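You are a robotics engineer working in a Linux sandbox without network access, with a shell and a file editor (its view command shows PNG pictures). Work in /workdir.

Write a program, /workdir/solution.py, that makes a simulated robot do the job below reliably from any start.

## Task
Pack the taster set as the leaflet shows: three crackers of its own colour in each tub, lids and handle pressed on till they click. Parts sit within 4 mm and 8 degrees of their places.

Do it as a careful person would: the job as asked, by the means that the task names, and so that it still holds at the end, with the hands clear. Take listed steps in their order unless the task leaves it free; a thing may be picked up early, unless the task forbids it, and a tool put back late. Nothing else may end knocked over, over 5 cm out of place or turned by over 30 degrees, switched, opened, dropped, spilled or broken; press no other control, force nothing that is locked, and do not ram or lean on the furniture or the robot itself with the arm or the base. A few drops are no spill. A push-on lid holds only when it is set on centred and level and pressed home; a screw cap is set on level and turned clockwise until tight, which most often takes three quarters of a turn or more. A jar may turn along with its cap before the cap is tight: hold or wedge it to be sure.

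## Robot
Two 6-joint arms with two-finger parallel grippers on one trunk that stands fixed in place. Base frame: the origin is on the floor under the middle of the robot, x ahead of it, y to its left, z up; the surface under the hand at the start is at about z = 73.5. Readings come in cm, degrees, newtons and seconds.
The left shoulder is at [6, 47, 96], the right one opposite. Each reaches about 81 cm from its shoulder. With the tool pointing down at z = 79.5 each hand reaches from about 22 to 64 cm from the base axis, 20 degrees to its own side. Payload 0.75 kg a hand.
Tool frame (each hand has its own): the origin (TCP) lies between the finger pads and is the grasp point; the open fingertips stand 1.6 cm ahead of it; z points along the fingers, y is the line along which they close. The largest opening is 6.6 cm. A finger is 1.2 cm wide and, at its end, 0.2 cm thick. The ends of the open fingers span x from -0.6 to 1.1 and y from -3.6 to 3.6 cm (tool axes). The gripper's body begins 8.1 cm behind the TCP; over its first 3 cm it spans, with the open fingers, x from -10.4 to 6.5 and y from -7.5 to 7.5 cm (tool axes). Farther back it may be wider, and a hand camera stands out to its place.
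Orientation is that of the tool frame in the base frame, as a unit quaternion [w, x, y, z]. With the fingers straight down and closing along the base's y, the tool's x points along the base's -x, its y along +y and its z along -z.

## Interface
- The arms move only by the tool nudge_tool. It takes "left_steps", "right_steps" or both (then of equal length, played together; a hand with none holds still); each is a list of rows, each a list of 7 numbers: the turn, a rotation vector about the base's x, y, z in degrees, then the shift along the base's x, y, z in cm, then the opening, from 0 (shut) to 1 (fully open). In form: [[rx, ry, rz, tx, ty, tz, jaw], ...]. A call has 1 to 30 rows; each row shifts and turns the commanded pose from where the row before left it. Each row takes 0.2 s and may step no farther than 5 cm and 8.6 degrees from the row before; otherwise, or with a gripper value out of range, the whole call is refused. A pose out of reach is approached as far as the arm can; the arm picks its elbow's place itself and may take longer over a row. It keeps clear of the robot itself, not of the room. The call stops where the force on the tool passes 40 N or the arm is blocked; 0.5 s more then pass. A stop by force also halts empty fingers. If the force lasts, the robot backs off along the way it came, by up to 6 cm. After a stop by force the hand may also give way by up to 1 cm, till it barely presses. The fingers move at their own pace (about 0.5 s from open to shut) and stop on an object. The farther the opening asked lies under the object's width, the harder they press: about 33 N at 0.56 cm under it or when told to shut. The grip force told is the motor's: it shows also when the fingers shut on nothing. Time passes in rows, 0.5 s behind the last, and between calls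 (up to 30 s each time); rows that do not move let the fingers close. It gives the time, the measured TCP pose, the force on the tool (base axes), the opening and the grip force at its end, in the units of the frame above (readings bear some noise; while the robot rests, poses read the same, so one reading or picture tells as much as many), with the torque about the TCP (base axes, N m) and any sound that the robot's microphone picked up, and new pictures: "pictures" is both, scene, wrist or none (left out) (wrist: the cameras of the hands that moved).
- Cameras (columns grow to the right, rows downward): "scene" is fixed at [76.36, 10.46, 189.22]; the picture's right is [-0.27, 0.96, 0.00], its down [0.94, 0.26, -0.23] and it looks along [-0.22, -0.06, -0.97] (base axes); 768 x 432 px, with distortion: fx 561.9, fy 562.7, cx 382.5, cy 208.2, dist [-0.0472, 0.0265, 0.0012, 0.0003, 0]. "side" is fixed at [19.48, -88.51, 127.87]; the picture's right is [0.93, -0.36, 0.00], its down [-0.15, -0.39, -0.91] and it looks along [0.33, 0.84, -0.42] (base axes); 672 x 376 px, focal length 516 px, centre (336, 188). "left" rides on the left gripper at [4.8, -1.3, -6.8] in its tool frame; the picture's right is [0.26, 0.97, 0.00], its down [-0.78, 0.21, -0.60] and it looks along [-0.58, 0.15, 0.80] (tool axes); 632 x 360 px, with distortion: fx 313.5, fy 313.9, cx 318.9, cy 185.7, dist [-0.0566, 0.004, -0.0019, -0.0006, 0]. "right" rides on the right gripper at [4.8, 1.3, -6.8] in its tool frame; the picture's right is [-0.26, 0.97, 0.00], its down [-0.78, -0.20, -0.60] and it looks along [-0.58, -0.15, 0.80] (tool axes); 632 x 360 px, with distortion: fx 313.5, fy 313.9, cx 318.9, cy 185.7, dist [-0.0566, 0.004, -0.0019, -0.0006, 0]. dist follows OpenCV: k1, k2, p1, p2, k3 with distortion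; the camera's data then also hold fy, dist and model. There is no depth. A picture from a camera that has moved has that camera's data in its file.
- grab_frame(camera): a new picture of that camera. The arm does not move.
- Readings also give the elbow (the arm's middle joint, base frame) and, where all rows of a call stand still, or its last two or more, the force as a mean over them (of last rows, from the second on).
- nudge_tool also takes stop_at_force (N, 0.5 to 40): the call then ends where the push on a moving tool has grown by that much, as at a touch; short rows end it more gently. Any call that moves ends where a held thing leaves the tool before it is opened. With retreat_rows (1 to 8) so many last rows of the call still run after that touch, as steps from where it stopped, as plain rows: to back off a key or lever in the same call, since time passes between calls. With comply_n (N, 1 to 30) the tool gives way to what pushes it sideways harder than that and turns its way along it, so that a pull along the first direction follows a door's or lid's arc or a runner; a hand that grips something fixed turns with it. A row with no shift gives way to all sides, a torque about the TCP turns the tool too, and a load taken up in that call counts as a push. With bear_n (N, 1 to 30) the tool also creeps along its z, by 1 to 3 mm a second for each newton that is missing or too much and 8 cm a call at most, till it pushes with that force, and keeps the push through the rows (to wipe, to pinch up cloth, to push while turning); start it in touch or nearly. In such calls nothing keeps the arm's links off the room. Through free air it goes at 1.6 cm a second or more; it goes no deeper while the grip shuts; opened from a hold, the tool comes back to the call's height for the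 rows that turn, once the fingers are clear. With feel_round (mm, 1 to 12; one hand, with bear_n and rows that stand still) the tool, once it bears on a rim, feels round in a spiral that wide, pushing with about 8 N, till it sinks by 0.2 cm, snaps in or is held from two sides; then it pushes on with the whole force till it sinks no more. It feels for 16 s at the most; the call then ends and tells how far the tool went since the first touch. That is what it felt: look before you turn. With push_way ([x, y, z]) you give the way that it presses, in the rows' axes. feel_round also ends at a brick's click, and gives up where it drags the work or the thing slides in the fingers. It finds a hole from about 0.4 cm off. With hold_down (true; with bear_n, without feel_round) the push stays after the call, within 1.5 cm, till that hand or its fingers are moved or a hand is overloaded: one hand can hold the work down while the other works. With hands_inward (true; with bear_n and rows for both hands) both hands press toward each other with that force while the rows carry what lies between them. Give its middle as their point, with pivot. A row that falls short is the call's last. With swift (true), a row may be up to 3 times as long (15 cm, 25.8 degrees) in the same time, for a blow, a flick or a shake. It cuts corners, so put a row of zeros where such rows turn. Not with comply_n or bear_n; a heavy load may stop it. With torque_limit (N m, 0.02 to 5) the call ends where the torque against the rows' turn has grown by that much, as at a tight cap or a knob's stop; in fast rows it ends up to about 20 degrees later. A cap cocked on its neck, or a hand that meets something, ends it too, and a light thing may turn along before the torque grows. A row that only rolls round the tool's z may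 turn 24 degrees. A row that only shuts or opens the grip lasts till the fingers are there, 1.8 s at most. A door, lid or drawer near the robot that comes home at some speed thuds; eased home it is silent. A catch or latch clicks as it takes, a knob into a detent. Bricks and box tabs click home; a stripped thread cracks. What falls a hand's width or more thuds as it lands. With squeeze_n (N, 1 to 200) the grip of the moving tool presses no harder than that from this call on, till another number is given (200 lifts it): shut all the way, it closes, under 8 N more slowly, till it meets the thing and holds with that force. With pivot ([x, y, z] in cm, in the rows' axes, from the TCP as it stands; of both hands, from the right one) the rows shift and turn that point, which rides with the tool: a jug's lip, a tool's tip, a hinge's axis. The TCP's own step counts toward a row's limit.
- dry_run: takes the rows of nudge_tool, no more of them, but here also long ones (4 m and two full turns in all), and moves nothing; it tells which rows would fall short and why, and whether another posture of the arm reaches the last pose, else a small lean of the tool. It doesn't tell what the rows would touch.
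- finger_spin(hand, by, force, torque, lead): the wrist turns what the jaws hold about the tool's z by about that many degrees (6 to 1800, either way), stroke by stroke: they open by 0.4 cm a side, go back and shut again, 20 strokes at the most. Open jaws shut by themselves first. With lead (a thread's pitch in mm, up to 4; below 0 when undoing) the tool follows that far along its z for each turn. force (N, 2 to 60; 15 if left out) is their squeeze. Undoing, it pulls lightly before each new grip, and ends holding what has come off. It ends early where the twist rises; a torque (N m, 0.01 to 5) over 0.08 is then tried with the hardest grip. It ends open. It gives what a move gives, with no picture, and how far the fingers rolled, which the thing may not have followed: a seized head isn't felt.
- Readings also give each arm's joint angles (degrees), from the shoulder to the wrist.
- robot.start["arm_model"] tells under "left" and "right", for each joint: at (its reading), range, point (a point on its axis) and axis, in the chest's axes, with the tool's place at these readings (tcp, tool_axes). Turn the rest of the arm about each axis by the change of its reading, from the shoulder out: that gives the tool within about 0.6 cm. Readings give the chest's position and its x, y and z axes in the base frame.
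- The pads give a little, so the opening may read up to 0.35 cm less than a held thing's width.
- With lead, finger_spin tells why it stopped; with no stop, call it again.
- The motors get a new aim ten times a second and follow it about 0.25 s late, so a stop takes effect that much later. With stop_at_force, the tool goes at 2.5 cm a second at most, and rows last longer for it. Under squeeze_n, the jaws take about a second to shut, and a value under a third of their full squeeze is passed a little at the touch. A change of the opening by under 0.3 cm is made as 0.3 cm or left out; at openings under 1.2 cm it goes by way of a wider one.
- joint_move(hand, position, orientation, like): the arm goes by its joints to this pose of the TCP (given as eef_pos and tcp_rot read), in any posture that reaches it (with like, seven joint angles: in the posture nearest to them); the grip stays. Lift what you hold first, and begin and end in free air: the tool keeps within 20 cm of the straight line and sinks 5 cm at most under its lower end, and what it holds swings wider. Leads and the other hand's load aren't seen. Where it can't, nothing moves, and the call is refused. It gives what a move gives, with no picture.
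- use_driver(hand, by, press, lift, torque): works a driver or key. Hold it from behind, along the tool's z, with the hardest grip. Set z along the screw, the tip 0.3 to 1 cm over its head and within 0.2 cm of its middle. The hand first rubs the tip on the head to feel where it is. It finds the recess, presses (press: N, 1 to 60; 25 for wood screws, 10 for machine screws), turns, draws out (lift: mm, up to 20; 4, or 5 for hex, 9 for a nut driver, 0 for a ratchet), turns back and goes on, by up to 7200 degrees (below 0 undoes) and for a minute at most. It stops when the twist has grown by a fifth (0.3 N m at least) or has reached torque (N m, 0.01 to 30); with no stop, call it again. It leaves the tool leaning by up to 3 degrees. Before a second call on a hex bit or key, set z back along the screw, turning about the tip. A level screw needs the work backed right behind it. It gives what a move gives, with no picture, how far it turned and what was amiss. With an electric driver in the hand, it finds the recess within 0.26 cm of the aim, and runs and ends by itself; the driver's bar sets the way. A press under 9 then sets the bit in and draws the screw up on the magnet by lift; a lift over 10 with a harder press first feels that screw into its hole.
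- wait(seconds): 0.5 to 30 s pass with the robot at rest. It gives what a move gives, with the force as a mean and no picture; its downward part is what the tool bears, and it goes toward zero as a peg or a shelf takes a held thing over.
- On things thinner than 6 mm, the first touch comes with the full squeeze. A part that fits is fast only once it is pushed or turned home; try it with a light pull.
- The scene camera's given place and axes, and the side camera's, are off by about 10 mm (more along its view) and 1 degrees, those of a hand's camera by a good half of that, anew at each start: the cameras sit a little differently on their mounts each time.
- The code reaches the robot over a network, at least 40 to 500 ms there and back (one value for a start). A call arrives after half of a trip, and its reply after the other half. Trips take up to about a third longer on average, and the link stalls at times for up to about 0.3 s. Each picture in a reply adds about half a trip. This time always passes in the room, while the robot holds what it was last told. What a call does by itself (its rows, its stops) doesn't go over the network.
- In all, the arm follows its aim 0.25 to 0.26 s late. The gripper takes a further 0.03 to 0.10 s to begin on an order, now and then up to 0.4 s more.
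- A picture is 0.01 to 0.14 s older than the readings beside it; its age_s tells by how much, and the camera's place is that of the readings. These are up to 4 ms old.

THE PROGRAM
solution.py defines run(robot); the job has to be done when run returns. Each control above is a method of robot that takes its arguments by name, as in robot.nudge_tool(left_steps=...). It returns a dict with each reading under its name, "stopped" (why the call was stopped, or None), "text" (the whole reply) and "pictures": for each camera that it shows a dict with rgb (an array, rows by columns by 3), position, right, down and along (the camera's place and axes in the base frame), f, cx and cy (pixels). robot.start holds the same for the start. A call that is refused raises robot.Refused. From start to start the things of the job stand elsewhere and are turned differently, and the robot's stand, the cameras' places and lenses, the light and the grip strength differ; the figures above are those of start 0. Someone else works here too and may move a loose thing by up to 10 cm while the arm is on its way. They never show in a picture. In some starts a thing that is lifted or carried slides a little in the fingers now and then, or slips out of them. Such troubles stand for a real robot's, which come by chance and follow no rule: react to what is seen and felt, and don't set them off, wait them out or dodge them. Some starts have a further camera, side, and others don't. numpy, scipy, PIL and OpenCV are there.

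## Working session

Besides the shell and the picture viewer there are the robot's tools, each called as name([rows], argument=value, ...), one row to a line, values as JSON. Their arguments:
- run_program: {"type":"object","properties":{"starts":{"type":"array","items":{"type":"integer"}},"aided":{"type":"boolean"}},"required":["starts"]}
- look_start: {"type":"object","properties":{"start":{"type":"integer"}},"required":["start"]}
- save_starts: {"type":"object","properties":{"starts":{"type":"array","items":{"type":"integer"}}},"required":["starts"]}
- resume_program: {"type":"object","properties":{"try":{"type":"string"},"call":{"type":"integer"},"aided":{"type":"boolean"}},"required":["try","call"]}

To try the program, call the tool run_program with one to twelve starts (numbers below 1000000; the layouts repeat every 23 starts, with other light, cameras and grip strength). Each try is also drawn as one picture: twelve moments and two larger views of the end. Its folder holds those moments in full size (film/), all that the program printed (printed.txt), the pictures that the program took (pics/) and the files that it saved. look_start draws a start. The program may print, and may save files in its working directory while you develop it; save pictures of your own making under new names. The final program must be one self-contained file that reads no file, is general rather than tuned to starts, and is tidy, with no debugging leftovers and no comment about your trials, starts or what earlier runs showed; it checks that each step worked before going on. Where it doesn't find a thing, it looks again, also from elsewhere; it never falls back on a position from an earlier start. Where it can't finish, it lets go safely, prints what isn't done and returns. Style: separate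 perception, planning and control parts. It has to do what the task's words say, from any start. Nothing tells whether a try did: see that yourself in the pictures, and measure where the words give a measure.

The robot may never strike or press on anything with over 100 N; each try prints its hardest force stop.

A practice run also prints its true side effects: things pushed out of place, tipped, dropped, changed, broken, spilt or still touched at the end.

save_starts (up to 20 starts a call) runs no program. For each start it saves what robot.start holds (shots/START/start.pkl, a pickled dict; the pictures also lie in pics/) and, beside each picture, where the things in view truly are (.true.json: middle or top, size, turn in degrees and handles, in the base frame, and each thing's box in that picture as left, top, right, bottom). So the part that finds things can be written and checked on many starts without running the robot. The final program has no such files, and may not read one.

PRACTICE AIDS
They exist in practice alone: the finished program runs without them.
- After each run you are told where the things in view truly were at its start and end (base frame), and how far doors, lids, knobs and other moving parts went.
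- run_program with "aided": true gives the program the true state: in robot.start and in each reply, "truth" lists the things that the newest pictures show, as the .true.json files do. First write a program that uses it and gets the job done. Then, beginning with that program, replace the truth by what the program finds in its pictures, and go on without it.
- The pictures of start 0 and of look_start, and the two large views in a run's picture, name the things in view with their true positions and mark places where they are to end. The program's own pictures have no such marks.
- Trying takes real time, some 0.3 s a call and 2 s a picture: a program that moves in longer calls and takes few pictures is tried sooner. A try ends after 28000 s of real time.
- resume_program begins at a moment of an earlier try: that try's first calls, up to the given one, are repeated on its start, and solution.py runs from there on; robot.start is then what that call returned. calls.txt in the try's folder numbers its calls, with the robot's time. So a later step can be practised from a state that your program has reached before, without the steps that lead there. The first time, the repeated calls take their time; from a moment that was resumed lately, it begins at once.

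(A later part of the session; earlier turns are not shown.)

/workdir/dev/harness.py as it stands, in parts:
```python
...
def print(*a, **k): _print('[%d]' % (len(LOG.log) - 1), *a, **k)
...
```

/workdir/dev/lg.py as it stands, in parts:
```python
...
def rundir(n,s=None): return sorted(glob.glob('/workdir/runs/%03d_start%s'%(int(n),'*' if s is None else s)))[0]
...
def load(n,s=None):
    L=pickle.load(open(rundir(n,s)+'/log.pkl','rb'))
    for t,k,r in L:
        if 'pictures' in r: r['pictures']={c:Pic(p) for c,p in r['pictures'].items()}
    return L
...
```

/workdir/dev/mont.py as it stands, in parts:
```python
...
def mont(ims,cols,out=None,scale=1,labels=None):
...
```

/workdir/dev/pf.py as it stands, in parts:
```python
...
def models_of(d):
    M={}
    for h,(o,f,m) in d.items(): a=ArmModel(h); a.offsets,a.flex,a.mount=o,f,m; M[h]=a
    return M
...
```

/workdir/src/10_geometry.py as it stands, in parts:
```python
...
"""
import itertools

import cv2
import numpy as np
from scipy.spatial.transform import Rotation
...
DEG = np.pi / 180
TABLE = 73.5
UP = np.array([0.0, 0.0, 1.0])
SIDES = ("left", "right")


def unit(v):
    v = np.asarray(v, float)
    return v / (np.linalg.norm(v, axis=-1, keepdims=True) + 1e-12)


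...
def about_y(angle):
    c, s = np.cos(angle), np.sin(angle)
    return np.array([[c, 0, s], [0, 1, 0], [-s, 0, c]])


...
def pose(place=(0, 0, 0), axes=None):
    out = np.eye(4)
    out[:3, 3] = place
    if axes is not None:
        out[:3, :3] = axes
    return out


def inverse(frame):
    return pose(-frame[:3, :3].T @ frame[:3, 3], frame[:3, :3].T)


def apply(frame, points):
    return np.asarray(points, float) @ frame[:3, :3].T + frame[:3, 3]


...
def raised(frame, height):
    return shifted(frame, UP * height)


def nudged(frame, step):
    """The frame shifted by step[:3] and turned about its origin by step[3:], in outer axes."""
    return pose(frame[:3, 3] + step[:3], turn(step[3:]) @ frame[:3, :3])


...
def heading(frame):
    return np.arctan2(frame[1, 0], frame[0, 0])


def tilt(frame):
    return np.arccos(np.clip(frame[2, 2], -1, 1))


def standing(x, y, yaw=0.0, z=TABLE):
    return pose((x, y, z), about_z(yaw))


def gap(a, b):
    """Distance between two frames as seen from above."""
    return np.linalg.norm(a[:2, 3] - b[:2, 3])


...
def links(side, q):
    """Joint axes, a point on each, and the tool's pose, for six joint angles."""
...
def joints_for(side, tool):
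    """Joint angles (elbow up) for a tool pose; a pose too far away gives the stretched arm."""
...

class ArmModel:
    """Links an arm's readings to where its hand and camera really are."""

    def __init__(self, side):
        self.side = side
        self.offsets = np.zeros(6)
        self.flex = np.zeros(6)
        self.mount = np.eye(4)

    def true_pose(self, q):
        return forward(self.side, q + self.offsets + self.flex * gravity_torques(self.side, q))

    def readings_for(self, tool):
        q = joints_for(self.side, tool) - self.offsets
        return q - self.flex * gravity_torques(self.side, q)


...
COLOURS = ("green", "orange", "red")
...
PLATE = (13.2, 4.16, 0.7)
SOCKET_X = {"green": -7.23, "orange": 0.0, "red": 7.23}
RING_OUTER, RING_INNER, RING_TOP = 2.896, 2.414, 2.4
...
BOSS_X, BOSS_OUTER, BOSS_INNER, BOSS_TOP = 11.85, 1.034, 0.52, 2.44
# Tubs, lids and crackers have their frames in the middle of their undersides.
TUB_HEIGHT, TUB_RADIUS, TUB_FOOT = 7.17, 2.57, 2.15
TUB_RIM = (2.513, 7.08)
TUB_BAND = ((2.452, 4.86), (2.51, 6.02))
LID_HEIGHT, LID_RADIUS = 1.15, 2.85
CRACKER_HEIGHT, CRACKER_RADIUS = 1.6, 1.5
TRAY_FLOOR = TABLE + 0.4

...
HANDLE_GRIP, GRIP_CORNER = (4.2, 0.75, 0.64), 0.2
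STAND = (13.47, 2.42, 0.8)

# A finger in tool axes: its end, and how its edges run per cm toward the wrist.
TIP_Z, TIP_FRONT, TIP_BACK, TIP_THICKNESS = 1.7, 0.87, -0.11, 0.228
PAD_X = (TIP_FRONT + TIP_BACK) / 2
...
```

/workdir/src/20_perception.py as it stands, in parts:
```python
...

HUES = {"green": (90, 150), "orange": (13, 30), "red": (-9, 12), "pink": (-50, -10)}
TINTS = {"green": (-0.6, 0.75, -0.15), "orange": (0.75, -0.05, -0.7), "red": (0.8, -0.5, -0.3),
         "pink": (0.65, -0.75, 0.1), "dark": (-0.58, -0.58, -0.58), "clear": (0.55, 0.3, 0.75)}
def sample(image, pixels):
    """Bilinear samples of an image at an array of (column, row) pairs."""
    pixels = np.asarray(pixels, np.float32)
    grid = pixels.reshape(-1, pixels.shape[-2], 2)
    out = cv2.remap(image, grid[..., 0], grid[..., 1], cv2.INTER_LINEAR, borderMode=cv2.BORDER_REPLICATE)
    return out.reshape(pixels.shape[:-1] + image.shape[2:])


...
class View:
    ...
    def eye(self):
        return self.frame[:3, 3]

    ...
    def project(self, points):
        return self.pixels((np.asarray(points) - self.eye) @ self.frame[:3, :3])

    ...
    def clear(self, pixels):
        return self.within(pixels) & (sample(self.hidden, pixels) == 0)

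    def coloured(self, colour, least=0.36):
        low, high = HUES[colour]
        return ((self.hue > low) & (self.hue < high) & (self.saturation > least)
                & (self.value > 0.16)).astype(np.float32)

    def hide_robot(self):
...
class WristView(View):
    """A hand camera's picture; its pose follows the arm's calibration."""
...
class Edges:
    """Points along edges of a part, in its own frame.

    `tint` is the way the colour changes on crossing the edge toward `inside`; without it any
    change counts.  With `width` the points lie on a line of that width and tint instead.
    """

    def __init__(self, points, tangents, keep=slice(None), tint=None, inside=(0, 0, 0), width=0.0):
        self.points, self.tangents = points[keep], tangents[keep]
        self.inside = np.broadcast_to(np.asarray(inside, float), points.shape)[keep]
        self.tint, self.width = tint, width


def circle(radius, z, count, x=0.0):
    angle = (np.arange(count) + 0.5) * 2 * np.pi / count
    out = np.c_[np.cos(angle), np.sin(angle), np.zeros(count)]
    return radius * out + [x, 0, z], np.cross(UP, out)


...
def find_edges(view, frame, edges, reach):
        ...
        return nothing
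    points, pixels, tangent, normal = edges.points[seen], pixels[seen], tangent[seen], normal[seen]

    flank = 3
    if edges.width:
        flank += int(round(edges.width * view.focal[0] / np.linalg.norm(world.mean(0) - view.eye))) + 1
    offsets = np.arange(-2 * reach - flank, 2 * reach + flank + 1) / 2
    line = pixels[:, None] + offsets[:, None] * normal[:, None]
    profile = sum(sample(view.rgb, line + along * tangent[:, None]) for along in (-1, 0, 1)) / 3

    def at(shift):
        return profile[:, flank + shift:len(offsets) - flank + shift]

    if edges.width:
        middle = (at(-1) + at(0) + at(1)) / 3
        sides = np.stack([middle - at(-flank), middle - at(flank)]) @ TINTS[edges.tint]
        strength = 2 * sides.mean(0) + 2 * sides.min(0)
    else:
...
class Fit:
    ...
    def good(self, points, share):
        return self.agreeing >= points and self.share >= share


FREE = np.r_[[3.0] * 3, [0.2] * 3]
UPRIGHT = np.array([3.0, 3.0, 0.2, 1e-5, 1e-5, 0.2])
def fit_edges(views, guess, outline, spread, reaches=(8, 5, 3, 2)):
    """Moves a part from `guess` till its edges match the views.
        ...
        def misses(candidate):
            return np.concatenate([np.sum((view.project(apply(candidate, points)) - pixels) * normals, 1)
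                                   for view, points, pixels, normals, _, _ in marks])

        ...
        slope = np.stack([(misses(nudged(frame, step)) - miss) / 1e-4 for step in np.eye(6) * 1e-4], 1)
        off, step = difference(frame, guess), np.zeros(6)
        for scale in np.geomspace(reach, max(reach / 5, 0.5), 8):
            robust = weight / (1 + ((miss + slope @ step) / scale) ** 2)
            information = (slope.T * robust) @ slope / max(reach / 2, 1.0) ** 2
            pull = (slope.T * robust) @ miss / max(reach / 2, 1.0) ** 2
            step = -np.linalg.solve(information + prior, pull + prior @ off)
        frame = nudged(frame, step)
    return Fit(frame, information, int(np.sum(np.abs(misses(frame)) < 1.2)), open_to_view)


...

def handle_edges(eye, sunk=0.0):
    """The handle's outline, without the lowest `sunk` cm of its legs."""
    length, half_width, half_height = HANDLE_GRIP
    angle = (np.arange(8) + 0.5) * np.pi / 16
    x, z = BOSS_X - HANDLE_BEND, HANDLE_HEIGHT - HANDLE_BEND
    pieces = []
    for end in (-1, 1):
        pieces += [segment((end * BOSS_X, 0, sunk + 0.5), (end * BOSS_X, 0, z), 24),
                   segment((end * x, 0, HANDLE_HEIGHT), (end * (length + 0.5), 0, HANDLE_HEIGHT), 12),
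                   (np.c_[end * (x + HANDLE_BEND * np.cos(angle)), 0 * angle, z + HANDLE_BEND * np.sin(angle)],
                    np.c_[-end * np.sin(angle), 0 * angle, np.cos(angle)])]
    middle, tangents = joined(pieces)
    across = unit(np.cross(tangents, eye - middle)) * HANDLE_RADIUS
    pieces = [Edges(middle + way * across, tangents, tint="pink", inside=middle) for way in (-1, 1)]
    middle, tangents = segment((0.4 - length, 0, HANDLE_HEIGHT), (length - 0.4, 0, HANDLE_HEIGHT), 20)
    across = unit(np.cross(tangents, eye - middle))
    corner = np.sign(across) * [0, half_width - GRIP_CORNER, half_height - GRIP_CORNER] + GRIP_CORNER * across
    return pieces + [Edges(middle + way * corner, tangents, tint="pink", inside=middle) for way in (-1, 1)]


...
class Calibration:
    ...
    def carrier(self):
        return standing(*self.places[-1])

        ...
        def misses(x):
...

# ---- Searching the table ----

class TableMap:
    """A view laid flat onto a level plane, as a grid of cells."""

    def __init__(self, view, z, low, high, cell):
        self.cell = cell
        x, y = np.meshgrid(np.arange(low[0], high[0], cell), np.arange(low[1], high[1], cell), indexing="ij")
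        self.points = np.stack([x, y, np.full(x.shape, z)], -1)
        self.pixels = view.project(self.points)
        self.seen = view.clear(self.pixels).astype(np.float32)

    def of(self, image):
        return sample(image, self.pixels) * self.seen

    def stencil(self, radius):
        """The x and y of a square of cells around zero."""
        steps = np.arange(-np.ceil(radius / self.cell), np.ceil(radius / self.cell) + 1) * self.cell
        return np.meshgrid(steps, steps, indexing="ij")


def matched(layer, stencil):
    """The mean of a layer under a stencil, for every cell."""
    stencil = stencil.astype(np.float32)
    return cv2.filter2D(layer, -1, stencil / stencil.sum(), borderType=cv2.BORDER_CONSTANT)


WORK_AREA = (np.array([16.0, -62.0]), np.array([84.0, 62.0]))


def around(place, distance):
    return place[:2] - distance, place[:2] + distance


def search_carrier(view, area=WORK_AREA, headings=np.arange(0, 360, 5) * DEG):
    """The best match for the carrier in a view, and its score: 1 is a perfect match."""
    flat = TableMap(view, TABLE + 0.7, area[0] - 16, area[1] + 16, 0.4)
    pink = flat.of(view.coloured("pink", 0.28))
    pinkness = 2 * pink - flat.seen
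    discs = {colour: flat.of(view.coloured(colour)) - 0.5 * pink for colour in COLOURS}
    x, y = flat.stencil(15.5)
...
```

```bash
cd /workdir && cp -r src src_old1 && python - <<'E'
p='/workdir/src/10_geometry.py'; s=open(p).read()
s=s.replace("import itertools\n","import itertools\nfrom collections import namedtuple\nfrom functools import partial\n")
s=s.replace('SIDES = ("left", "right")\n','SIDES = ("left", "right")\nOTHER = {"left": "right", "right": "left"}\nOUTWARD = {"left": 1, "right": -1}\n')
s=s.replace("LID_HEIGHT, LID_RADIUS = 1.15, 2.85\n","LID_HEIGHT, LID_RADIUS, LID_OVERLAP = 1.15, 2.85, 0.75\n")
s=s.replace("CRACKER_HEIGHT, CRACKER_RADIUS = 1.6, 1.5\n","CRACKER_HEIGHT, CRACKER_RADIUS = 1.65, 1.5\nCRACKER_PROFILE = ((0.62, 0.05), (1.06, 0.25), (1.47, 0.75), (1.47, 0.85), (1.06, 1.35), (0.62, 1.55))\n")
s=s.replace("TUB_HEIGHT, TUB_RADIUS, TUB_FOOT = 7.17, 2.57, 2.15","TUB_HEIGHT, TUB_RADIUS, TUB_FOOT, TUB_FLOOR = 7.17, 2.57, 2.15, 0.4")
s=s.replace("STAND = (13.47, 2.42, 0.8)\n","PEGS = np.array([[-BOSS_X, 0, 0], [BOSS_X, 0, 0]])\nSTAND = (13.47, 2.42, 0.8)\n")
s=s.replace('''def gap(a, b):''','''def righted(frame):
    """The frame turned about its origin, the shortest way, till it stands upright."""
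    return nudged(frame, np.r_[0, 0, 0, unit(np.cross(frame[:3, 2], UP)) * tilt(frame)])


def gap(a, b):''')
s=s.replace('''class ArmModel:''','''JOINT_STIFFNESS = np.array([300.0, 300.0, 280.0, 45.0, 55.0, 45.0])


def give(side, tool, point, force):
    """The step by which the soft joints let the tool yield to a force at a point."""
    axes, points, _ = links(side, joints_for(side, tool))
    angles = np.cross(axes, point - points) @ force / 100 / JOINT_STIFFNESS
    return angles @ np.c_[np.cross(axes, tool[:3, 3] - points), axes]


class ArmModel:''')
open(p,'w').write(s)

p='/workdir/src/20_perception.py'; s=open(p).read()
s=s.replace('''HUES = {"green": (90, 150), "orange": (13, 30), "red": (-9, 12), "pink": (-50, -10)}''','''HUES = {"green": (85, 155), "orange": (13, 31), "red": (-9, 12), "pink": (-50, -10), "wood": (22, 44),
        "table": (65, 200)}''')
s=s.replace('''    def coloured(self, colour, least=0.36):
        low, high = HUES[colour]
        return ((self.hue > low) & (self.hue < high) & (self.saturation > least)
                & (self.value > 0.16)).astype(np.float32)
''','''    def purity(self, colour):
        """The saturation where the picture has a colour, and zero elsewhere."""
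        low, high = HUES[colour]
        return self.saturation * ((self.hue > low) & (self.hue < high) & (self.value > 0.1))

    def coloured(self, colour, least=0.36):
        return (self.purity(colour) > least).astype(np.float32)
''')
s=s.replace('''    change counts.  With `width` the points lie on a line of that width and tint instead.
    """

    def __init__(self, points, tangents, keep=slice(None), tint=None, inside=(0, 0, 0), width=0.0):''','''    change counts.  With `width` the points lie on a line of that width and tint instead.  A
    `shaded` part is told from what is behind it by its colour alone, however dark that is.
    """

    def __init__(self, points, tangents, keep=slice(None), tint=None, inside=(0, 0, 0), width=0.0, shaded=False):''')
s=s.replace("        self.tint, self.width = tint, width\n","        self.tint, self.width, self.shaded = tint, width, shaded\n")
s=s.replace('''    profile = sum(sample(view.rgb, line + along * tangent[:, None]) for along in (-1, 0, 1)) / 3
''','''    image = view.rgb
    if edges.shaded:
        solid = cv2.morphologyEx(view.purity(edges.tint), cv2.MORPH_CLOSE, np.ones((5, 5), np.uint8))
        image = np.clip(solid, 0.3, 0.65)[..., None] * np.float32(TINTS[edges.tint]) * 200
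    profile = sum(sample(image, line + along * tangent[:, None]) for along in (-1, 0, 1)) / 3
''')
s=s.replace("np.abs(misses(frame)) < 1.2)","np.abs(misses(frame)) < 0.6 * reaches[-1])")
s=s.replace('''def handle_edges(eye, sunk=0.0):''','''def cracker_edges(eye, colour):
    points = np.vstack([circle(radius, z, 48)[0] for radius, z in CRACKER_PROFILE])
    middle = UP * CRACKER_HEIGHT / 2
    ray = unit(middle - eye)
    across = unit(np.cross(ray, [0.6, 0.8, 0]))
    outward = circle(1, 0, 40)[0][:, :2] @ [across, np.cross(ray, across)]
    flat = (points - eye) / ((points - eye) @ ray)[:, None]
    return [Edges(points[np.argmax(flat @ outward.T, 0)], np.cross(ray, outward), tint=colour, inside=middle, shaded=True)]


def handle_edges(eye, sunk=0.0):''')
s=s[:s.index("# ---- Searching the table ----")]
s+='''# ---- Searching the table ----

WORK_AREA = (np.array([18.0, -62.0]), np.array([82.0, 62.0]))


def around(frame, distance):
    return frame[:2, 3] - distance, frame[:2, 3] + distance


class TableMap:
    """Views laid flat onto a level plane, as a grid of cells over an area and a border round it."""

    def __init__(self, views, z, area, border, cell):
        self.views, self.cell = views, cell
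        x, y = np.meshgrid(*(np.arange(low - border, high + border, cell) for low, high in zip(*area)), indexing="ij")
        self.points = np.stack([x, y, np.full(x.shape, z)], -1)
        self.inside = np.all((self.points[..., :2] > area[0]) & (self.points[..., :2] < area[1]), -1)
        self.pixels = [view.project(self.points) for view in views]
        self.weights = []
        for view, pixels in zip(views, self.pixels):
            distance = np.linalg.norm(self.points - view.eye, axis=-1)
            self.weights.append((view.clear(pixels) & (view.eye[2] - z > 0.2 * distance)) / distance ** 4)
        self.seen = (sum(self.weights) > 0).astype(np.float32)

    def share(self, colour, least=0.36):
        """How much of each cell shows a colour, with the nearer views counting more."""
        shown = sum(sample(view.coloured(colour, least), pixels) * weight
                    for view, pixels, weight in zip(self.views, self.pixels, self.weights))
        return (shown / (sum(self.weights) + 1e-20)).astype(np.float32)

    def stencil(self, radius, yaw=0.0):
        """How far each cell of a square lies from its middle, along and across a heading."""
        steps = np.arange(-np.ceil(radius / self.cell), np.ceil(radius / self.cell) + 1) * self.cell
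        x, y = np.meshgrid(steps, steps, indexing="ij")
        return x * np.cos(yaw) + y * np.sin(yaw), y * np.cos(yaw) - x * np.sin(yaw)

    def mean(self, layer, stencil):
        """The mean of a layer under a stencil, for every cell; it fades where little was seen."""
        stencil = (stencil / stencil.sum()).astype(np.float32)
        total, seen = (cv2.filter2D(image, -1, stencil, borderType=cv2.BORDER_CONSTANT) for image in (layer, self.seen))
        return total / np.maximum(seen, 0.65)

    def best(self, score, yaw=0.0):
        cell = np.unravel_index(np.argmax(np.where(self.inside, score, -9)), score.shape)
        return float(score[cell]), standing(*self.points[cell][:2], yaw)


def first(pair):
    return pair[0]


def search_carrier(views, area, headings):
    """The score and pose of the best match for the carrier: 1 is a perfect match."""
    flat = TableMap(views, TABLE + PLATE[2], area, 16, 0.4)
    pink = flat.share("pink", 0.28)
    discs = {colour: flat.mean(flat.share(colour) - 0.5 * pink, np.hypot(*flat.stencil(1.6)) < 1.6) for colour in COLOURS}
    matches = []
    for yaw in headings:
        along, across = flat.stencil(15.5, yaw)
        beyond = np.maximum(np.abs(along) - PLATE[0], np.abs(across) - PLATE[1])
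        sockets = np.min([np.hypot(along - x, across) for x in SOCKET_X.values()], 0) < RING_INNER
        score = 0.75 * (flat.mean(pink, (beyond < 0) & ~sockets) - flat.mean(pink, (beyond > 0.4) & (beyond < 2)))
        for colour, x in SOCKET_X.items():
            cells = np.round(np.array([np.cos(yaw), np.sin(yaw)]) * x / flat.cell).astype(int)
            score += np.roll(discs[colour], -cells, (0, 1)) / 12
        matches.append(flat.best(score, yaw))
    return max(matches, key=first)


def search_stand(views, area):
    """The score and pose of the best match for the handle's stand; its x points to the left."""
    flat = TableMap(views, TABLE + STAND[2], area, 16, 0.4)
    wood = flat.share("wood")
    matches = []
    for yaw in np.arange(0, 180, 4) * DEG:
        along, across = flat.stencil(15.5, yaw)
        beyond = np.maximum(np.abs(along) - STAND[0], np.abs(across) - STAND[1])
        matches.append(flat.best(flat.mean(wood, beyond < 0) - flat.mean(wood, (beyond > 0.4) & (beyond < 2)), yaw))
    return max(matches, key=first)


# A round part shows its colour at a height, between two radii, and none of it beyond a third.
Look = namedtuple("Look", "height inner outer blank least_score edges reaches")
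LOOKS = {"tub": Look(5.45, 2.25, 2.65, 3.9, 0.25, tub_edges, (16, 10, 6, 3, 2)),
         "lid": Look(0.8, 0.0, 2.6, 3.8, 0.65, lid_edges, (16, 10, 6, 3, 2)),
         "cracker": Look(1.2, 0.0, 1.3, 2.2, 0.5, cracker_edges, (14, 10, 7, 5))}
SIZES = {"tub": (TUB_RADIUS, TUB_HEIGHT), "lid": (LID_RADIUS, LID_HEIGHT), "cracker": (CRACKER_RADIUS, CRACKER_HEIGHT)}


class Part:
    """A tub, a lid or a cracker; `frame` is where it was last seen."""

    def __init__(self, kind, colour):
        self.kind, self.colour, self.frame = kind, colour, None
        self.radius, self.height = SIZES[kind]
        self.packed = False

    def __str__(self):
        return f"{self.colour} {self.kind}"

    def fit(self, views, guess, spread):
        look = LOOKS[self.kind]
        return fit_edges(views, guess, partial(look.edges, colour=self.colour), spread, look.reaches)


def search_parts(views, kind, colour, area):
    """Scores and poses of what looks like a part of this kind and colour, the best first."""
    look = LOOKS[kind]
    flat = TableMap(views, TABLE + look.height, area, 5, 0.25)
    share, radius = flat.share(colour), np.hypot(*flat.stencil(look.blank + 0.7))
    score = flat.mean(share, (radius >= look.inner) & (radius < look.outer))
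    score -= 1.5 * flat.mean(share, (radius > look.blank) & (radius < look.blank + 0.7))
    if look.inner:
        score -= flat.mean(share, radius < 0.9)
    score = cv2.GaussianBlur(score, (0, 0), 0.8)
    matches = []
    while len(matches) < 6 and flat.best(score)[0] > look.least_score:
        matches.append(flat.best(score))
        score[np.linalg.norm(flat.points[..., :2] - matches[-1][1][:2, 3], axis=-1) < look.blank + 0.5] = -9
    return matches


def floor_under(view, frame):
    """The height of what a cracker lies on, told by the colour round it: table, carrier or tray."""
    ring = view.project(apply(standing(*frame[:2, 3]), circle(2.3, 0.4, 24)[0]))
    ring = ring[view.clear(ring)]
    if len(ring):
        for colour, least, z in (("table", 0.05, TABLE), ("pink", 0.28, TABLE + PLATE[2])):
            if sample(view.coloured(colour, least), ring).mean() > 0.5:
                return z
    return TRAY_FLOOR


def locate_part(view, part, matches):
    """The exact pose of a part standing at one of the matches, the nearest to its last place first."""
    for _, guess in sorted(matches, key=lambda match: gap(match[1], part.frame)):
        spread = UPRIGHT
        if part.kind == "cracker":
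            guess, spread = raised(guess, floor_under(view, guess) - TABLE), np.r_[1, 1, 0.06, 1e-5, 1e-5, 1e-5]
        fit = part.fit([view], guess, spread)
        if fit.good(18, 0.55):
            return fit.frame
    return None


def locate_carrier(view, guess, filled):
    """The carrier's fit in a view, if it lies within about a hand's width of the guess."""
    edges = partial(carrier_edges, filled=filled)
    fit = fit_edges([view], guess, edges, np.r_[[0.5] * 3, [1.5 * DEG] * 3])
    if not fit.good(40, 0.8):
        turns = np.arange(-48, 49, 4) if filled else np.arange(0, 360, 4)
        match = search_carrier([view], around(guess, 13), heading(guess) + turns * DEG)[1]
        fit = max(fit, fit_edges([view], match, edges, FREE, (12, 8, 5, 3, 2, 2)), key=lambda fit: fit.share)
    return fit if fit.good(40, 0.65) else None


def locate_held(view, part, held):
    """A part's pose in the tool's frame; it may have slid or turned in the fingers since `held`."""
    expected = view.tool @ held
    if part.kind == "cracker":
        fit = part.fit([view], expected, np.r_[0.5, 0.5, 0.08, [3 * DEG] * 3])
        return inverse(view.tool) @ fit.frame if fit.good(14, 0.6) else None
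    spread = np.r_[[1.0] * 3, [(8 if part.kind == "tub" else 3) * DEG] * 3]
    fit = part.fit([view], expected, spread)
    if not fit.good(30, 0.75):
        pad = pose((PAD_X, 0, TIP_Z - 0.5))
        slips = [pad @ pose((x, 0, z), about_y(angle * DEG)) @ inverse(pad)
                 for x, z, angle in itertools.product((-0.7, 0, 0.7), (0, 0.7), (-14, 0, 14))]
        fit = max((part.fit([view], view.tool @ slip @ held, spread) for slip in slips), key=lambda fit: fit.agreeing)
    return inverse(view.tool) @ fit.frame if fit.good(30, 0.55) else None


def locate_handle(views, guess, spread, sunk=0.0):
    fit = fit_edges(views, guess, partial(handle_edges, sunk=sunk), spread, (16, 10, 6, 3, 2))
    return fit.frame if fit.good(60, 0.55) else None


def locate_over_carrier(views, tools, carrier, held):
    """The carrier's pose, and the handle's in the tool that held it while the views were taken.

    Each camera is first set right by the carrier, so that the two agree far better than either
    agrees with the arms.
    """
    edges = partial(carrier_edges, filled=COLOURS)
    fit = fit_edges(views, carrier, edges, np.r_[0.5, 0.5, 0.03, 1e-4, 1e-4, 0.02])
    if not fit.good(100, 0.65):
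        return None, None
    for view, tool in zip(views, tools):
        own = fit_edges([view], fit.frame, edges, np.r_[[0.08] * 3, [0.15 * DEG] * 3], (4, 3, 2))
        view.frame = inverse(tool) @ fit.frame @ inverse(own.frame) @ view.frame
    return fit.frame, locate_handle(views, held, np.r_[[0.6] * 3, [2.5 * DEG] * 3])


class Bench:
    """What is known of the things on the table."""

    def __init__(self):
        self.carrier = self.stand = None
        self.tubs = {colour: Part("tub", colour) for colour in COLOURS}
        self.lids = {colour: Part("lid", colour) for colour in COLOURS}
        self.crackers = [Part("cracker", colour) for colour in COLOURS for _ in range(3)]
        self.handle_drawn = self.handle_on = False
        self.clutter = None

    @property
    def parts(self):
        return [*self.tubs.values(), *self.lids.values(), *self.crackers]

    @property
    def loose(self):
        return [part for part in self.parts if part.frame is not None and not part.packed]

    @property
    def filled(self):
        return [colour for colour, tub in self.tubs.items() if tub.packed]

    def socket(self, colour):
        return self.carrier @ pose((SOCKET_X[colour], 0, PLATE[2]))

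    def move_carrier(self, frame):
        for part in self.parts:
            if part.packed:
                part.frame = frame @ inverse(self.carrier) @ part.frame
        self.carrier = frame

    def could_be(self, part, frame):
        """Whether a match is not just a piece of the carrier, the stand or another part."""
        x, y, _ = np.abs(apply(inverse(self.carrier), frame[:3, 3]))
        if part.kind == "cracker":
            taken = min(np.hypot(x - at, y) for at in SOCKET_X.values()) < RING_OUTER + 0.6
        else:
            taken = x < PLATE[0] and y < PLATE[1]
        if self.stand is not None:
            taken |= np.all(np.abs(apply(inverse(self.stand), frame[:3, 3]))[:2] < STAND[:2])
        return not taken and all(other is part or gap(other.frame, frame) > other.radius + 1 for other in self.loose)

    def matches(self, views, part, area):
        return [match for match in search_parts(views, part.kind, part.colour, area) if self.could_be(part, match[1])]

    def take_stock(self, views):
        """Enters all that the views show, and maps what else covers the table."""
        score, stand = search_stand(views, WORK_AREA)
        self.stand = stand if score > 0.5 else None
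        for part in self.parts:
            matches = self.matches(views, part, WORK_AREA)
            part.frame = matches[0][1] if matches else None
        flat = TableMap(views, TABLE + 0.3, WORK_AREA, 0, 1.0)
        cells = flat.points[(flat.share("table", 0.05) < 0.35) & (flat.seen > 0)]
        beyond = np.abs(apply(inverse(self.carrier), cells))[:, :2] - PLATE[:2]
        keep = beyond.max(1) > 3
        for part in self.loose:
            if part.kind != "cracker":
                keep &= np.linalg.norm(cells[:, :2] - part.frame[:2, 3], axis=1) > part.radius + part.height + 1
        self.clutter = cells[keep, :2]
'''
open(p,'w').write(s)
E
cat > dev/t10.py <<'E'
import sys,time; sys.path.insert(0,'/workdir/dev')
from pf import *
L=load(12); N,M=pickle.load(open(rundir(12)+'/notes.pkl','rb')); M=models_of(M)
V=[WristView(L[i][2],M[s]) for i in range(1,22) for s in L[i][2].get('pictures',{}) if s in SIDES]; print(len(V))
b=Bench(); t=time.time(); sc,b.carrier=search_carrier(V,WORK_AREA,np.arange(0,360,5)*DEG); print(sc,b.carrier[:2,3],time.time()-t)
print(search_stand(V,WORK_AREA))
for k in LOOKS:
    for c in COLOURS: print(k,c,[(round(s,2),f[:2,3].round(1).tolist()) for s,f in search_parts(V,k,c,WORK_AREA)],[t['centre'][:2] for t in L[0][2]['truth'] if k in t['name'] and c in t['name']])
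t=time.time(); b.take_stock(V); print(time.time()-t,[(str(p),None if p.frame is None else p.frame[:2,3].tolist()) for p in b.parts])
f=TableMap(V,TABLE+.3,WORK_AREA,0,.2); ims=[]
for z in (.5,5.45):
    f=TableMap(V,TABLE+z,WORK_AREA,0,.15); rgb=sum(sample(v.rgb,p)*w[...,None] for v,p,w in zip(V,f.pixels,f.weights))/(sum(f.weights)[...,None]+1e-20); im=rgb[...,::-1].astype(np.uint8).copy()
    if z<1:
        for c in b.clutter: cv2.circle(im,tuple(((c-WORK_AREA[0])/.15)[::-1].astype(int)),1,(255,0,0),-1)
    ims+=[im,(np.stack([f.share('orange'),f.share('green'),f.share('red')],-1)*255).astype(np.uint8)]
mont(ims,2,'v/a.png',1,list('abcd'))
E
python dev/t10.py
```

```text
15
0.838350236415863 [45.6  3.2] 1.849198818206787
(0.8955188393592834, array([[-0.03, -1.  ,  0.  , 67.2 ],
       [ 1.  , -0.03,  0.  ,  3.2 ],
       [ 0.  ,  0.  ,  1.  , 73.5 ],
       [ 0.  ,  0.  ,  0.  ,  1.  ]]))
tub green [(0.4, [80.0, 47.5])] [[42.6, -25.7]]
tub orange [(0.27, [50.8, -37.2])] [[50.4, -37.4]]
tub red [(0.29, [54.8, -26.8])] [[54.5, -26.7]]
lid green [(0.9, [69.8, -39.2])] [[69.8, -39.4]]
lid orange [(0.93, [68.8, -17.2])] [[68.8, -17.4]]
lid red [(0.99, [45.5, -9.8])] [[45.6, -9.9]]
cracker green [(0.93, [44.5, 33.5]), (0.93, [43.8, 20.5]), (0.93, [56.8, 33.0]), (0.75, [52.8, 3.0])] [[44.6, 33.2], [43.8, 20.2], [56.7, 32.6]]
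cracker orange [(0.96, [51.5, 23.2]), (0.96, [39.2, 23.2]), (0.93, [52.0, 35.8]), (0.86, [45.5, 3.2])] [[39.2, 23.0], [52.1, 35.2], [51.4, 22.7]]
cracker red [(0.95, [46.8, 26.0]), (0.95, [53.8, 28.0]), (0.93, [38.0, 3.5]), (0.91, [46.8, 38.0])] [[47.0, 37.7], [46.7, 25.6], [53.8, 27.5]]
5.285120725631714 [('green tub', [80.0, 47.5]), ('orange tub', [50.75, -37.25]), ('red tub', [54.75, -26.75]), ('green lid', [69.75, -39.25]), ('orange lid', [68.75, -17.25]), ('red lid', [45.5, -9.75]), ('green cracker', [44.5, 33.5]), ('green cracker', [43.75, 20.5]), ('green cracker', [56.75, 33.0]), ('orange cracker', [51.5, 23.25]), ('orange cracker', [39.25, 23.25]), ('orange cracker', [52.0, 35.75]), ('red cracker', [46.75, 26.0]), ('red cracker', [53.75, 28.0]), ('red cracker', [46.75, 38.0])]
```

View /workdir/v/a.png

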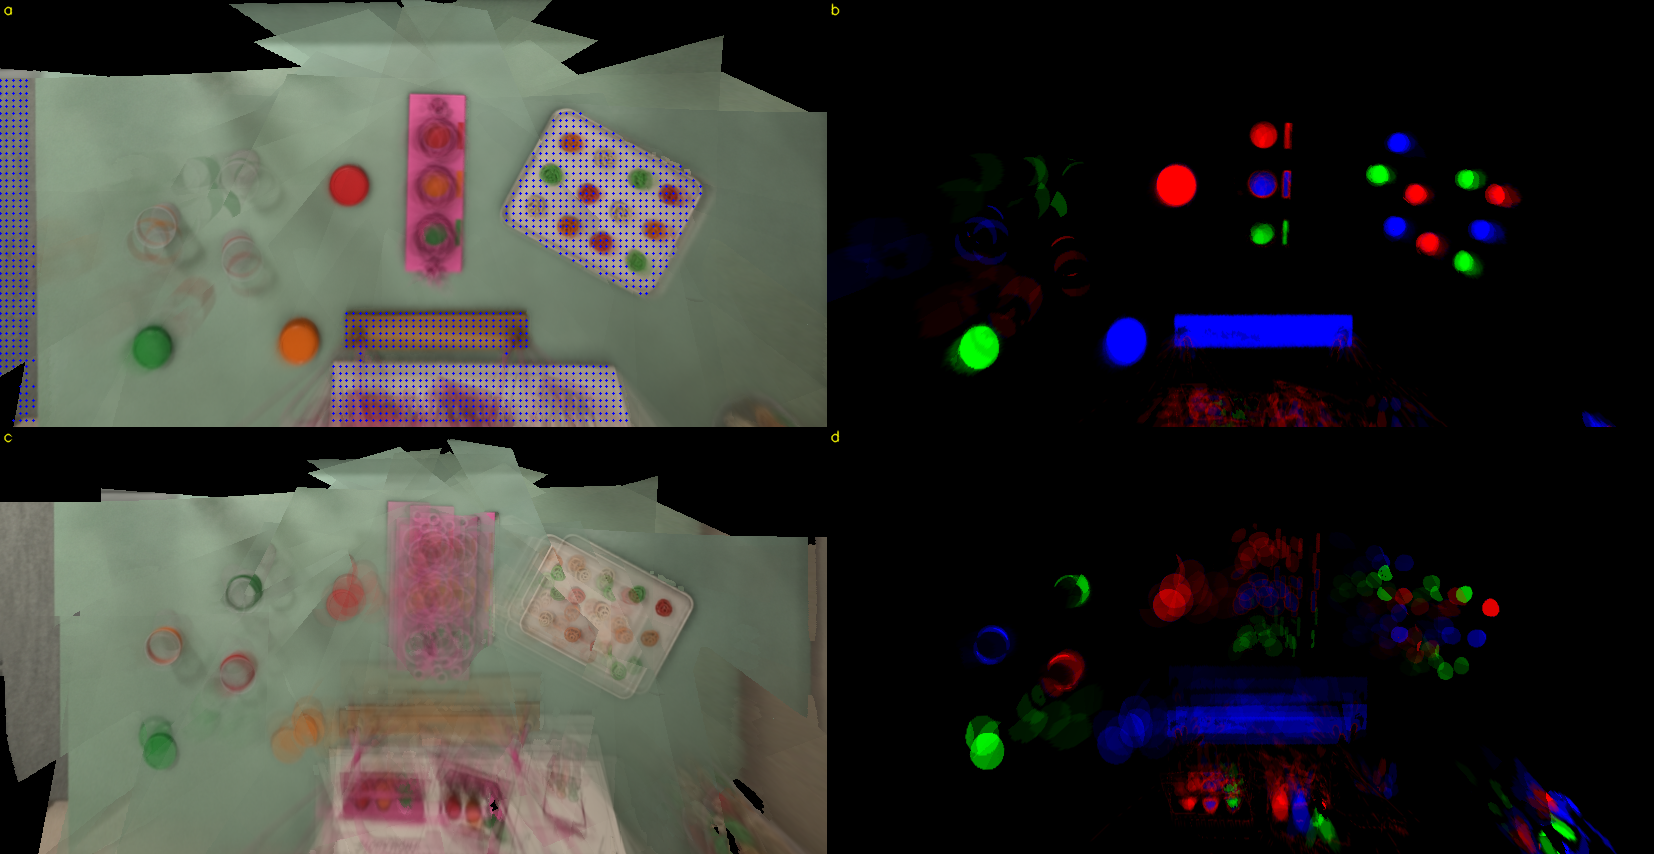

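```bash
cd /workdir && ls . src dev runs && wc -l src/*.py && cat src/10_geometry.py
```

```text
.:
__pycache__
dev
pics
runs
shots
solution.py
src
src_old1
start0
v

dev:
base.py
car.json
carba.py
carfit.py
col.py
e1.py
e2.py
e3.py
e4.py
e5.py
errfit.py
fing.pkl
fing.py
fric.py
gba.pkl
gba.py
gba2.pkl
gba2.py
gba3.py
harness.py
ho.py
kin.py
kp.py
lg.py
m11.pkl
mk.py
mont.py
pf.py
poses.pkl
show.py
t1.py
t10.py
t2.py
t3.py
t4.py
t5.py
t6.py
t7.py
t8.py
t9.py
vis.py
x1.py
x10.py
x11.py
x2.py
x3.py
x4.py
x5.py
x6.py
x7.py
x8.py
x9.py
xbase.py

runs:
003_start0
004_start20
005_start15
005_start19
006_start15
007_start15
008_start15
009_start15
010_start15
011_start15
012_start15
013_start15
014_start15
015_start15
016_start15
017_start15
018_start15

src:
10_geometry.py
20_perception.py
30_planning.py
40_control.py
  227 src/10_geometry.py
  678 src/20_perception.py
  115 src/30_planning.py
  113 src/40_control.py
 1133 total
"""Packs the taster set: tubs into the carrier, crackers into the tubs, then lids and handle.

Lengths are in cm and angles in radians unless a name says otherwise.  Poses are 4 x 4 matrices.
The file has five parts: geometry, perception, planning, control and the job itself.
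"""
import itertools
from collections import namedtuple
from functools import partial

import cv2
import numpy as np
from scipy.spatial.transform import Rotation

# ======================================================================================
# Geometry: poses, the arms' kinematics and the sizes of the parts
# ======================================================================================

DEG = np.pi / 180
TABLE = 73.5
UP = np.array([0.0, 0.0, 1.0])
SIDES = ("left", "right")
OTHER = {"left": "right", "right": "left"}
OUTWARD = {"left": 1, "right": -1}


def unit(v):
    v = np.asarray(v, float)
    return v / (np.linalg.norm(v, axis=-1, keepdims=True) + 1e-12)


def wrap(angle):
    return (angle + np.pi) % (2 * np.pi) - np.pi


def turn(vector):
    """Rotation matrix of a rotation vector."""
    return cv2.Rodrigues(np.asarray(vector, float))[0]


def turn_vector(matrix):
    return Rotation.from_matrix(matrix[:3, :3]).as_rotvec()


def about_y(angle):
    c, s = np.cos(angle), np.sin(angle)
    return np.array([[c, 0, s], [0, 1, 0], [-s, 0, c]])


def about_z(angle):
    c, s = np.cos(angle), np.sin(angle)
    return np.array([[c, -s, 0], [s, c, 0], [0, 0, 1]])


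def pose(place=(0, 0, 0), axes=None):
    out = np.eye(4)
    out[:3, 3] = place
    if axes is not None:
        out[:3, :3] = axes
    return out


def inverse(frame):
    return pose(-frame[:3, :3].T @ frame[:3, 3], frame[:3, :3].T)


def apply(frame, points):
    return np.asarray(points, float) @ frame[:3, :3].T + frame[:3, 3]


def shifted(frame, shift):
    return pose(frame[:3, 3] + shift, frame[:3, :3])


def raised(frame, height):
    return shifted(frame, UP * height)


def nudged(frame, step):
    """The frame shifted by step[:3] and turned about its origin by step[3:], in outer axes."""
    return pose(frame[:3, 3] + step[:3], turn(step[3:]) @ frame[:3, :3])


def difference(frame, other):
    """The step that takes `other` to `frame`."""
    return np.r_[frame[:3, 3] - other[:3, 3], turn_vector(frame[:3, :3] @ other[:3, :3].T)]


def heading(frame):
    return np.arctan2(frame[1, 0], frame[0, 0])


def tilt(frame):
    return np.arccos(np.clip(frame[2, 2], -1, 1))


def standing(x, y, yaw=0.0, z=TABLE):
    return pose((x, y, z), about_z(yaw))


def righted(frame):
    """The frame turned about its origin, the shortest way, till it stands upright."""
    return nudged(frame, np.r_[0, 0, 0, unit(np.cross(frame[:3, 2], UP)) * tilt(frame)])


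def gap(a, b):
    """Distance between two frames as seen from above."""
    return np.linalg.norm(a[:2, 3] - b[:2, 3])


SHOULDER = {"left": np.array([6.0, 47.0, 96.0]), "right": np.array([6.0, -47.0, 96.0])}
UPPER_ARM = np.array([5.955, 0.0, 30.0])
FOREARM = 30.0
WRIST_TO_TCP = 19.96
TOOL_DOWN = np.diag([-1.0, 1.0, -1.0])


def links(side, q):
    """Joint axes, a point on each, and the tool's pose, for six joint angles."""
    upper = about_z(q[0]) @ about_y(q[1])
    fore = upper @ about_y(q[2])
    rolled = fore @ about_z(q[3])
    hand = rolled @ about_y(q[4]) @ about_z(q[5])
    elbow = SHOULDER[side] + upper @ UPPER_ARM
    wrist = elbow + fore[:, 2] * FOREARM
    axes = np.array([UP, upper[:, 1], upper[:, 1], fore[:, 2], rolled[:, 1], hand[:, 2]])
    points = np.array([SHOULDER[side], SHOULDER[side], elbow, wrist, wrist, wrist])
    return axes, points, pose(wrist + hand[:, 2] * WRIST_TO_TCP, hand)


def forward(side, q):
    return links(side, q)[2]


def wrist_reach(side, tool):
    return np.linalg.norm(tool[:3, 3] - tool[:3, 2] * WRIST_TO_TCP - SHOULDER[side])


def joints_for(side, tool):
    """Joint angles (elbow up) for a tool pose; a pose too far away gives the stretched arm."""
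    wrist = tool[:3, 3] - tool[:3, 2] * WRIST_TO_TCP - SHOULDER[side]
    upper, crook = np.linalg.norm(UPPER_ARM), np.arctan2(UPPER_ARM[0], UPPER_ARM[2])
    bend = np.arccos(np.clip((wrist @ wrist - upper ** 2 - FOREARM ** 2) / (2 * upper * FOREARM), -1, 1))
    waist = np.arctan2(wrist[1], wrist[0])
    shoulder = (np.arctan2(np.hypot(*wrist[:2]), wrist[2]) - crook
                - np.arctan2(FOREARM * np.sin(bend), upper + FOREARM * np.cos(bend)))
    m = (about_z(waist) @ about_y(shoulder + bend + crook)).T @ tool[:3, :3]
    return np.array([waist, shoulder, bend + crook, np.arctan2(m[1, 2], m[0, 2]),
                     np.arccos(np.clip(m[2, 2], -1, 1)), np.arctan2(m[2, 1], -m[2, 0])])


def gravity_torques(side, q):
    """What the arm's own weight asks of each joint, in N m."""
    axes, points, tool = links(side, q)
    shoulder, elbow, wrist = points[1:4]
    masses = ((0.79, 0.3 * shoulder + 0.7 * elbow, 2), (0.32, 0.65 * elbow + 0.35 * wrist, 3),
              (0.41, 0.15 * elbow + 0.85 * wrist, 4), (0.11, wrist + tool[:3, 2] * 4.7, 5),
              (0.75, wrist + tool[:3, :3] @ [-1.5, 0, 10], 6))
    torques = np.zeros(6)
    for mass, centre, count in masses:
        lever = centre - points[:count]
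        torques[:count] += 0.0981 * mass * (lever[:, 0] * axes[:count, 1] - lever[:, 1] * axes[:count, 0])
    return torques


JOINT_STIFFNESS = np.array([300.0, 300.0, 280.0, 45.0, 55.0, 45.0])


def give(side, tool, point, force):
    """The step by which the soft joints let the tool yield to a force at a point."""
    axes, points, _ = links(side, joints_for(side, tool))
    angles = np.cross(axes, point - points) @ force / 100 / JOINT_STIFFNESS
    return angles @ np.c_[np.cross(axes, tool[:3, 3] - points), axes]


class ArmModel:
    """Links an arm's readings to where its hand and camera really are."""

    def __init__(self, side):
        self.side = side
        self.offsets = np.zeros(6)
        self.flex = np.zeros(6)
        self.mount = np.eye(4)

    def true_pose(self, q):
        return forward(self.side, q + self.offsets + self.flex * gravity_torques(self.side, q))

    def readings_for(self, tool):
        q = joints_for(self.side, tool) - self.offsets
        return q - self.flex * gravity_torques(self.side, q)


def read_joints(reply, side):
    """Joint angles from the tool's read pose, which is finer than the joint readings."""
    w, x, y, z = reply[side + "_tcp_rot"]
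    return joints_for(side, pose(reply[side + "_eef_pos"], Rotation.from_quat([x, y, z, w]).as_matrix()))


COLOURS = ("green", "orange", "red")

# The carrier's frame lies on the table under its middle; x runs from the green socket to the red.
PLATE = (13.2, 4.16, 0.7)
SOCKET_X = {"green": -7.23, "orange": 0.0, "red": 7.23}
RING_OUTER, RING_INNER, RING_TOP = 2.896, 2.414, 2.4
DISC_RADIUS = 2.0
BOSS_X, BOSS_OUTER, BOSS_INNER, BOSS_TOP = 11.85, 1.034, 0.52, 2.44

# Tubs, lids and crackers have their frames in the middle of their undersides.
TUB_HEIGHT, TUB_RADIUS, TUB_FOOT, TUB_FLOOR = 7.17, 2.57, 2.15, 0.4
TUB_RIM = (2.513, 7.08)
TUB_BAND = ((2.452, 4.86), (2.51, 6.02))
LID_HEIGHT, LID_RADIUS, LID_OVERLAP = 1.15, 2.85, 0.75
CRACKER_HEIGHT, CRACKER_RADIUS = 1.65, 1.5
CRACKER_PROFILE = ((0.62, 0.05), (1.06, 0.25), (1.47, 0.75), (1.47, 0.85), (1.06, 1.35), (0.62, 1.55))
TRAY_FLOOR = TABLE + 0.4

# The handle's frame lies midway between the ends of its legs, with x along the bar.
HANDLE_HEIGHT, HANDLE_RADIUS, HANDLE_BEND = 11.3, 0.47, 2.25
HANDLE_GRIP, GRIP_CORNER = (4.2, 0.75, 0.64), 0.2
PEGS = np.array([[-BOSS_X, 0, 0], [BOSS_X, 0, 0]])
STAND = (13.47, 2.42, 0.8)

# A finger in tool axes: its end, and how its edges run per cm toward the wrist.
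TIP_Z, TIP_FRONT, TIP_BACK, TIP_THICKNESS = 1.7, 0.87, -0.11, 0.228
PAD_X = (TIP_FRONT + TIP_BACK) / 2
OUTER_EDGE = np.array([0.204, 0.427, -1.0])
INNER_EDGE = np.array([-0.362, 0.1, -1.0])
FULL_OPENING = 6.6
```

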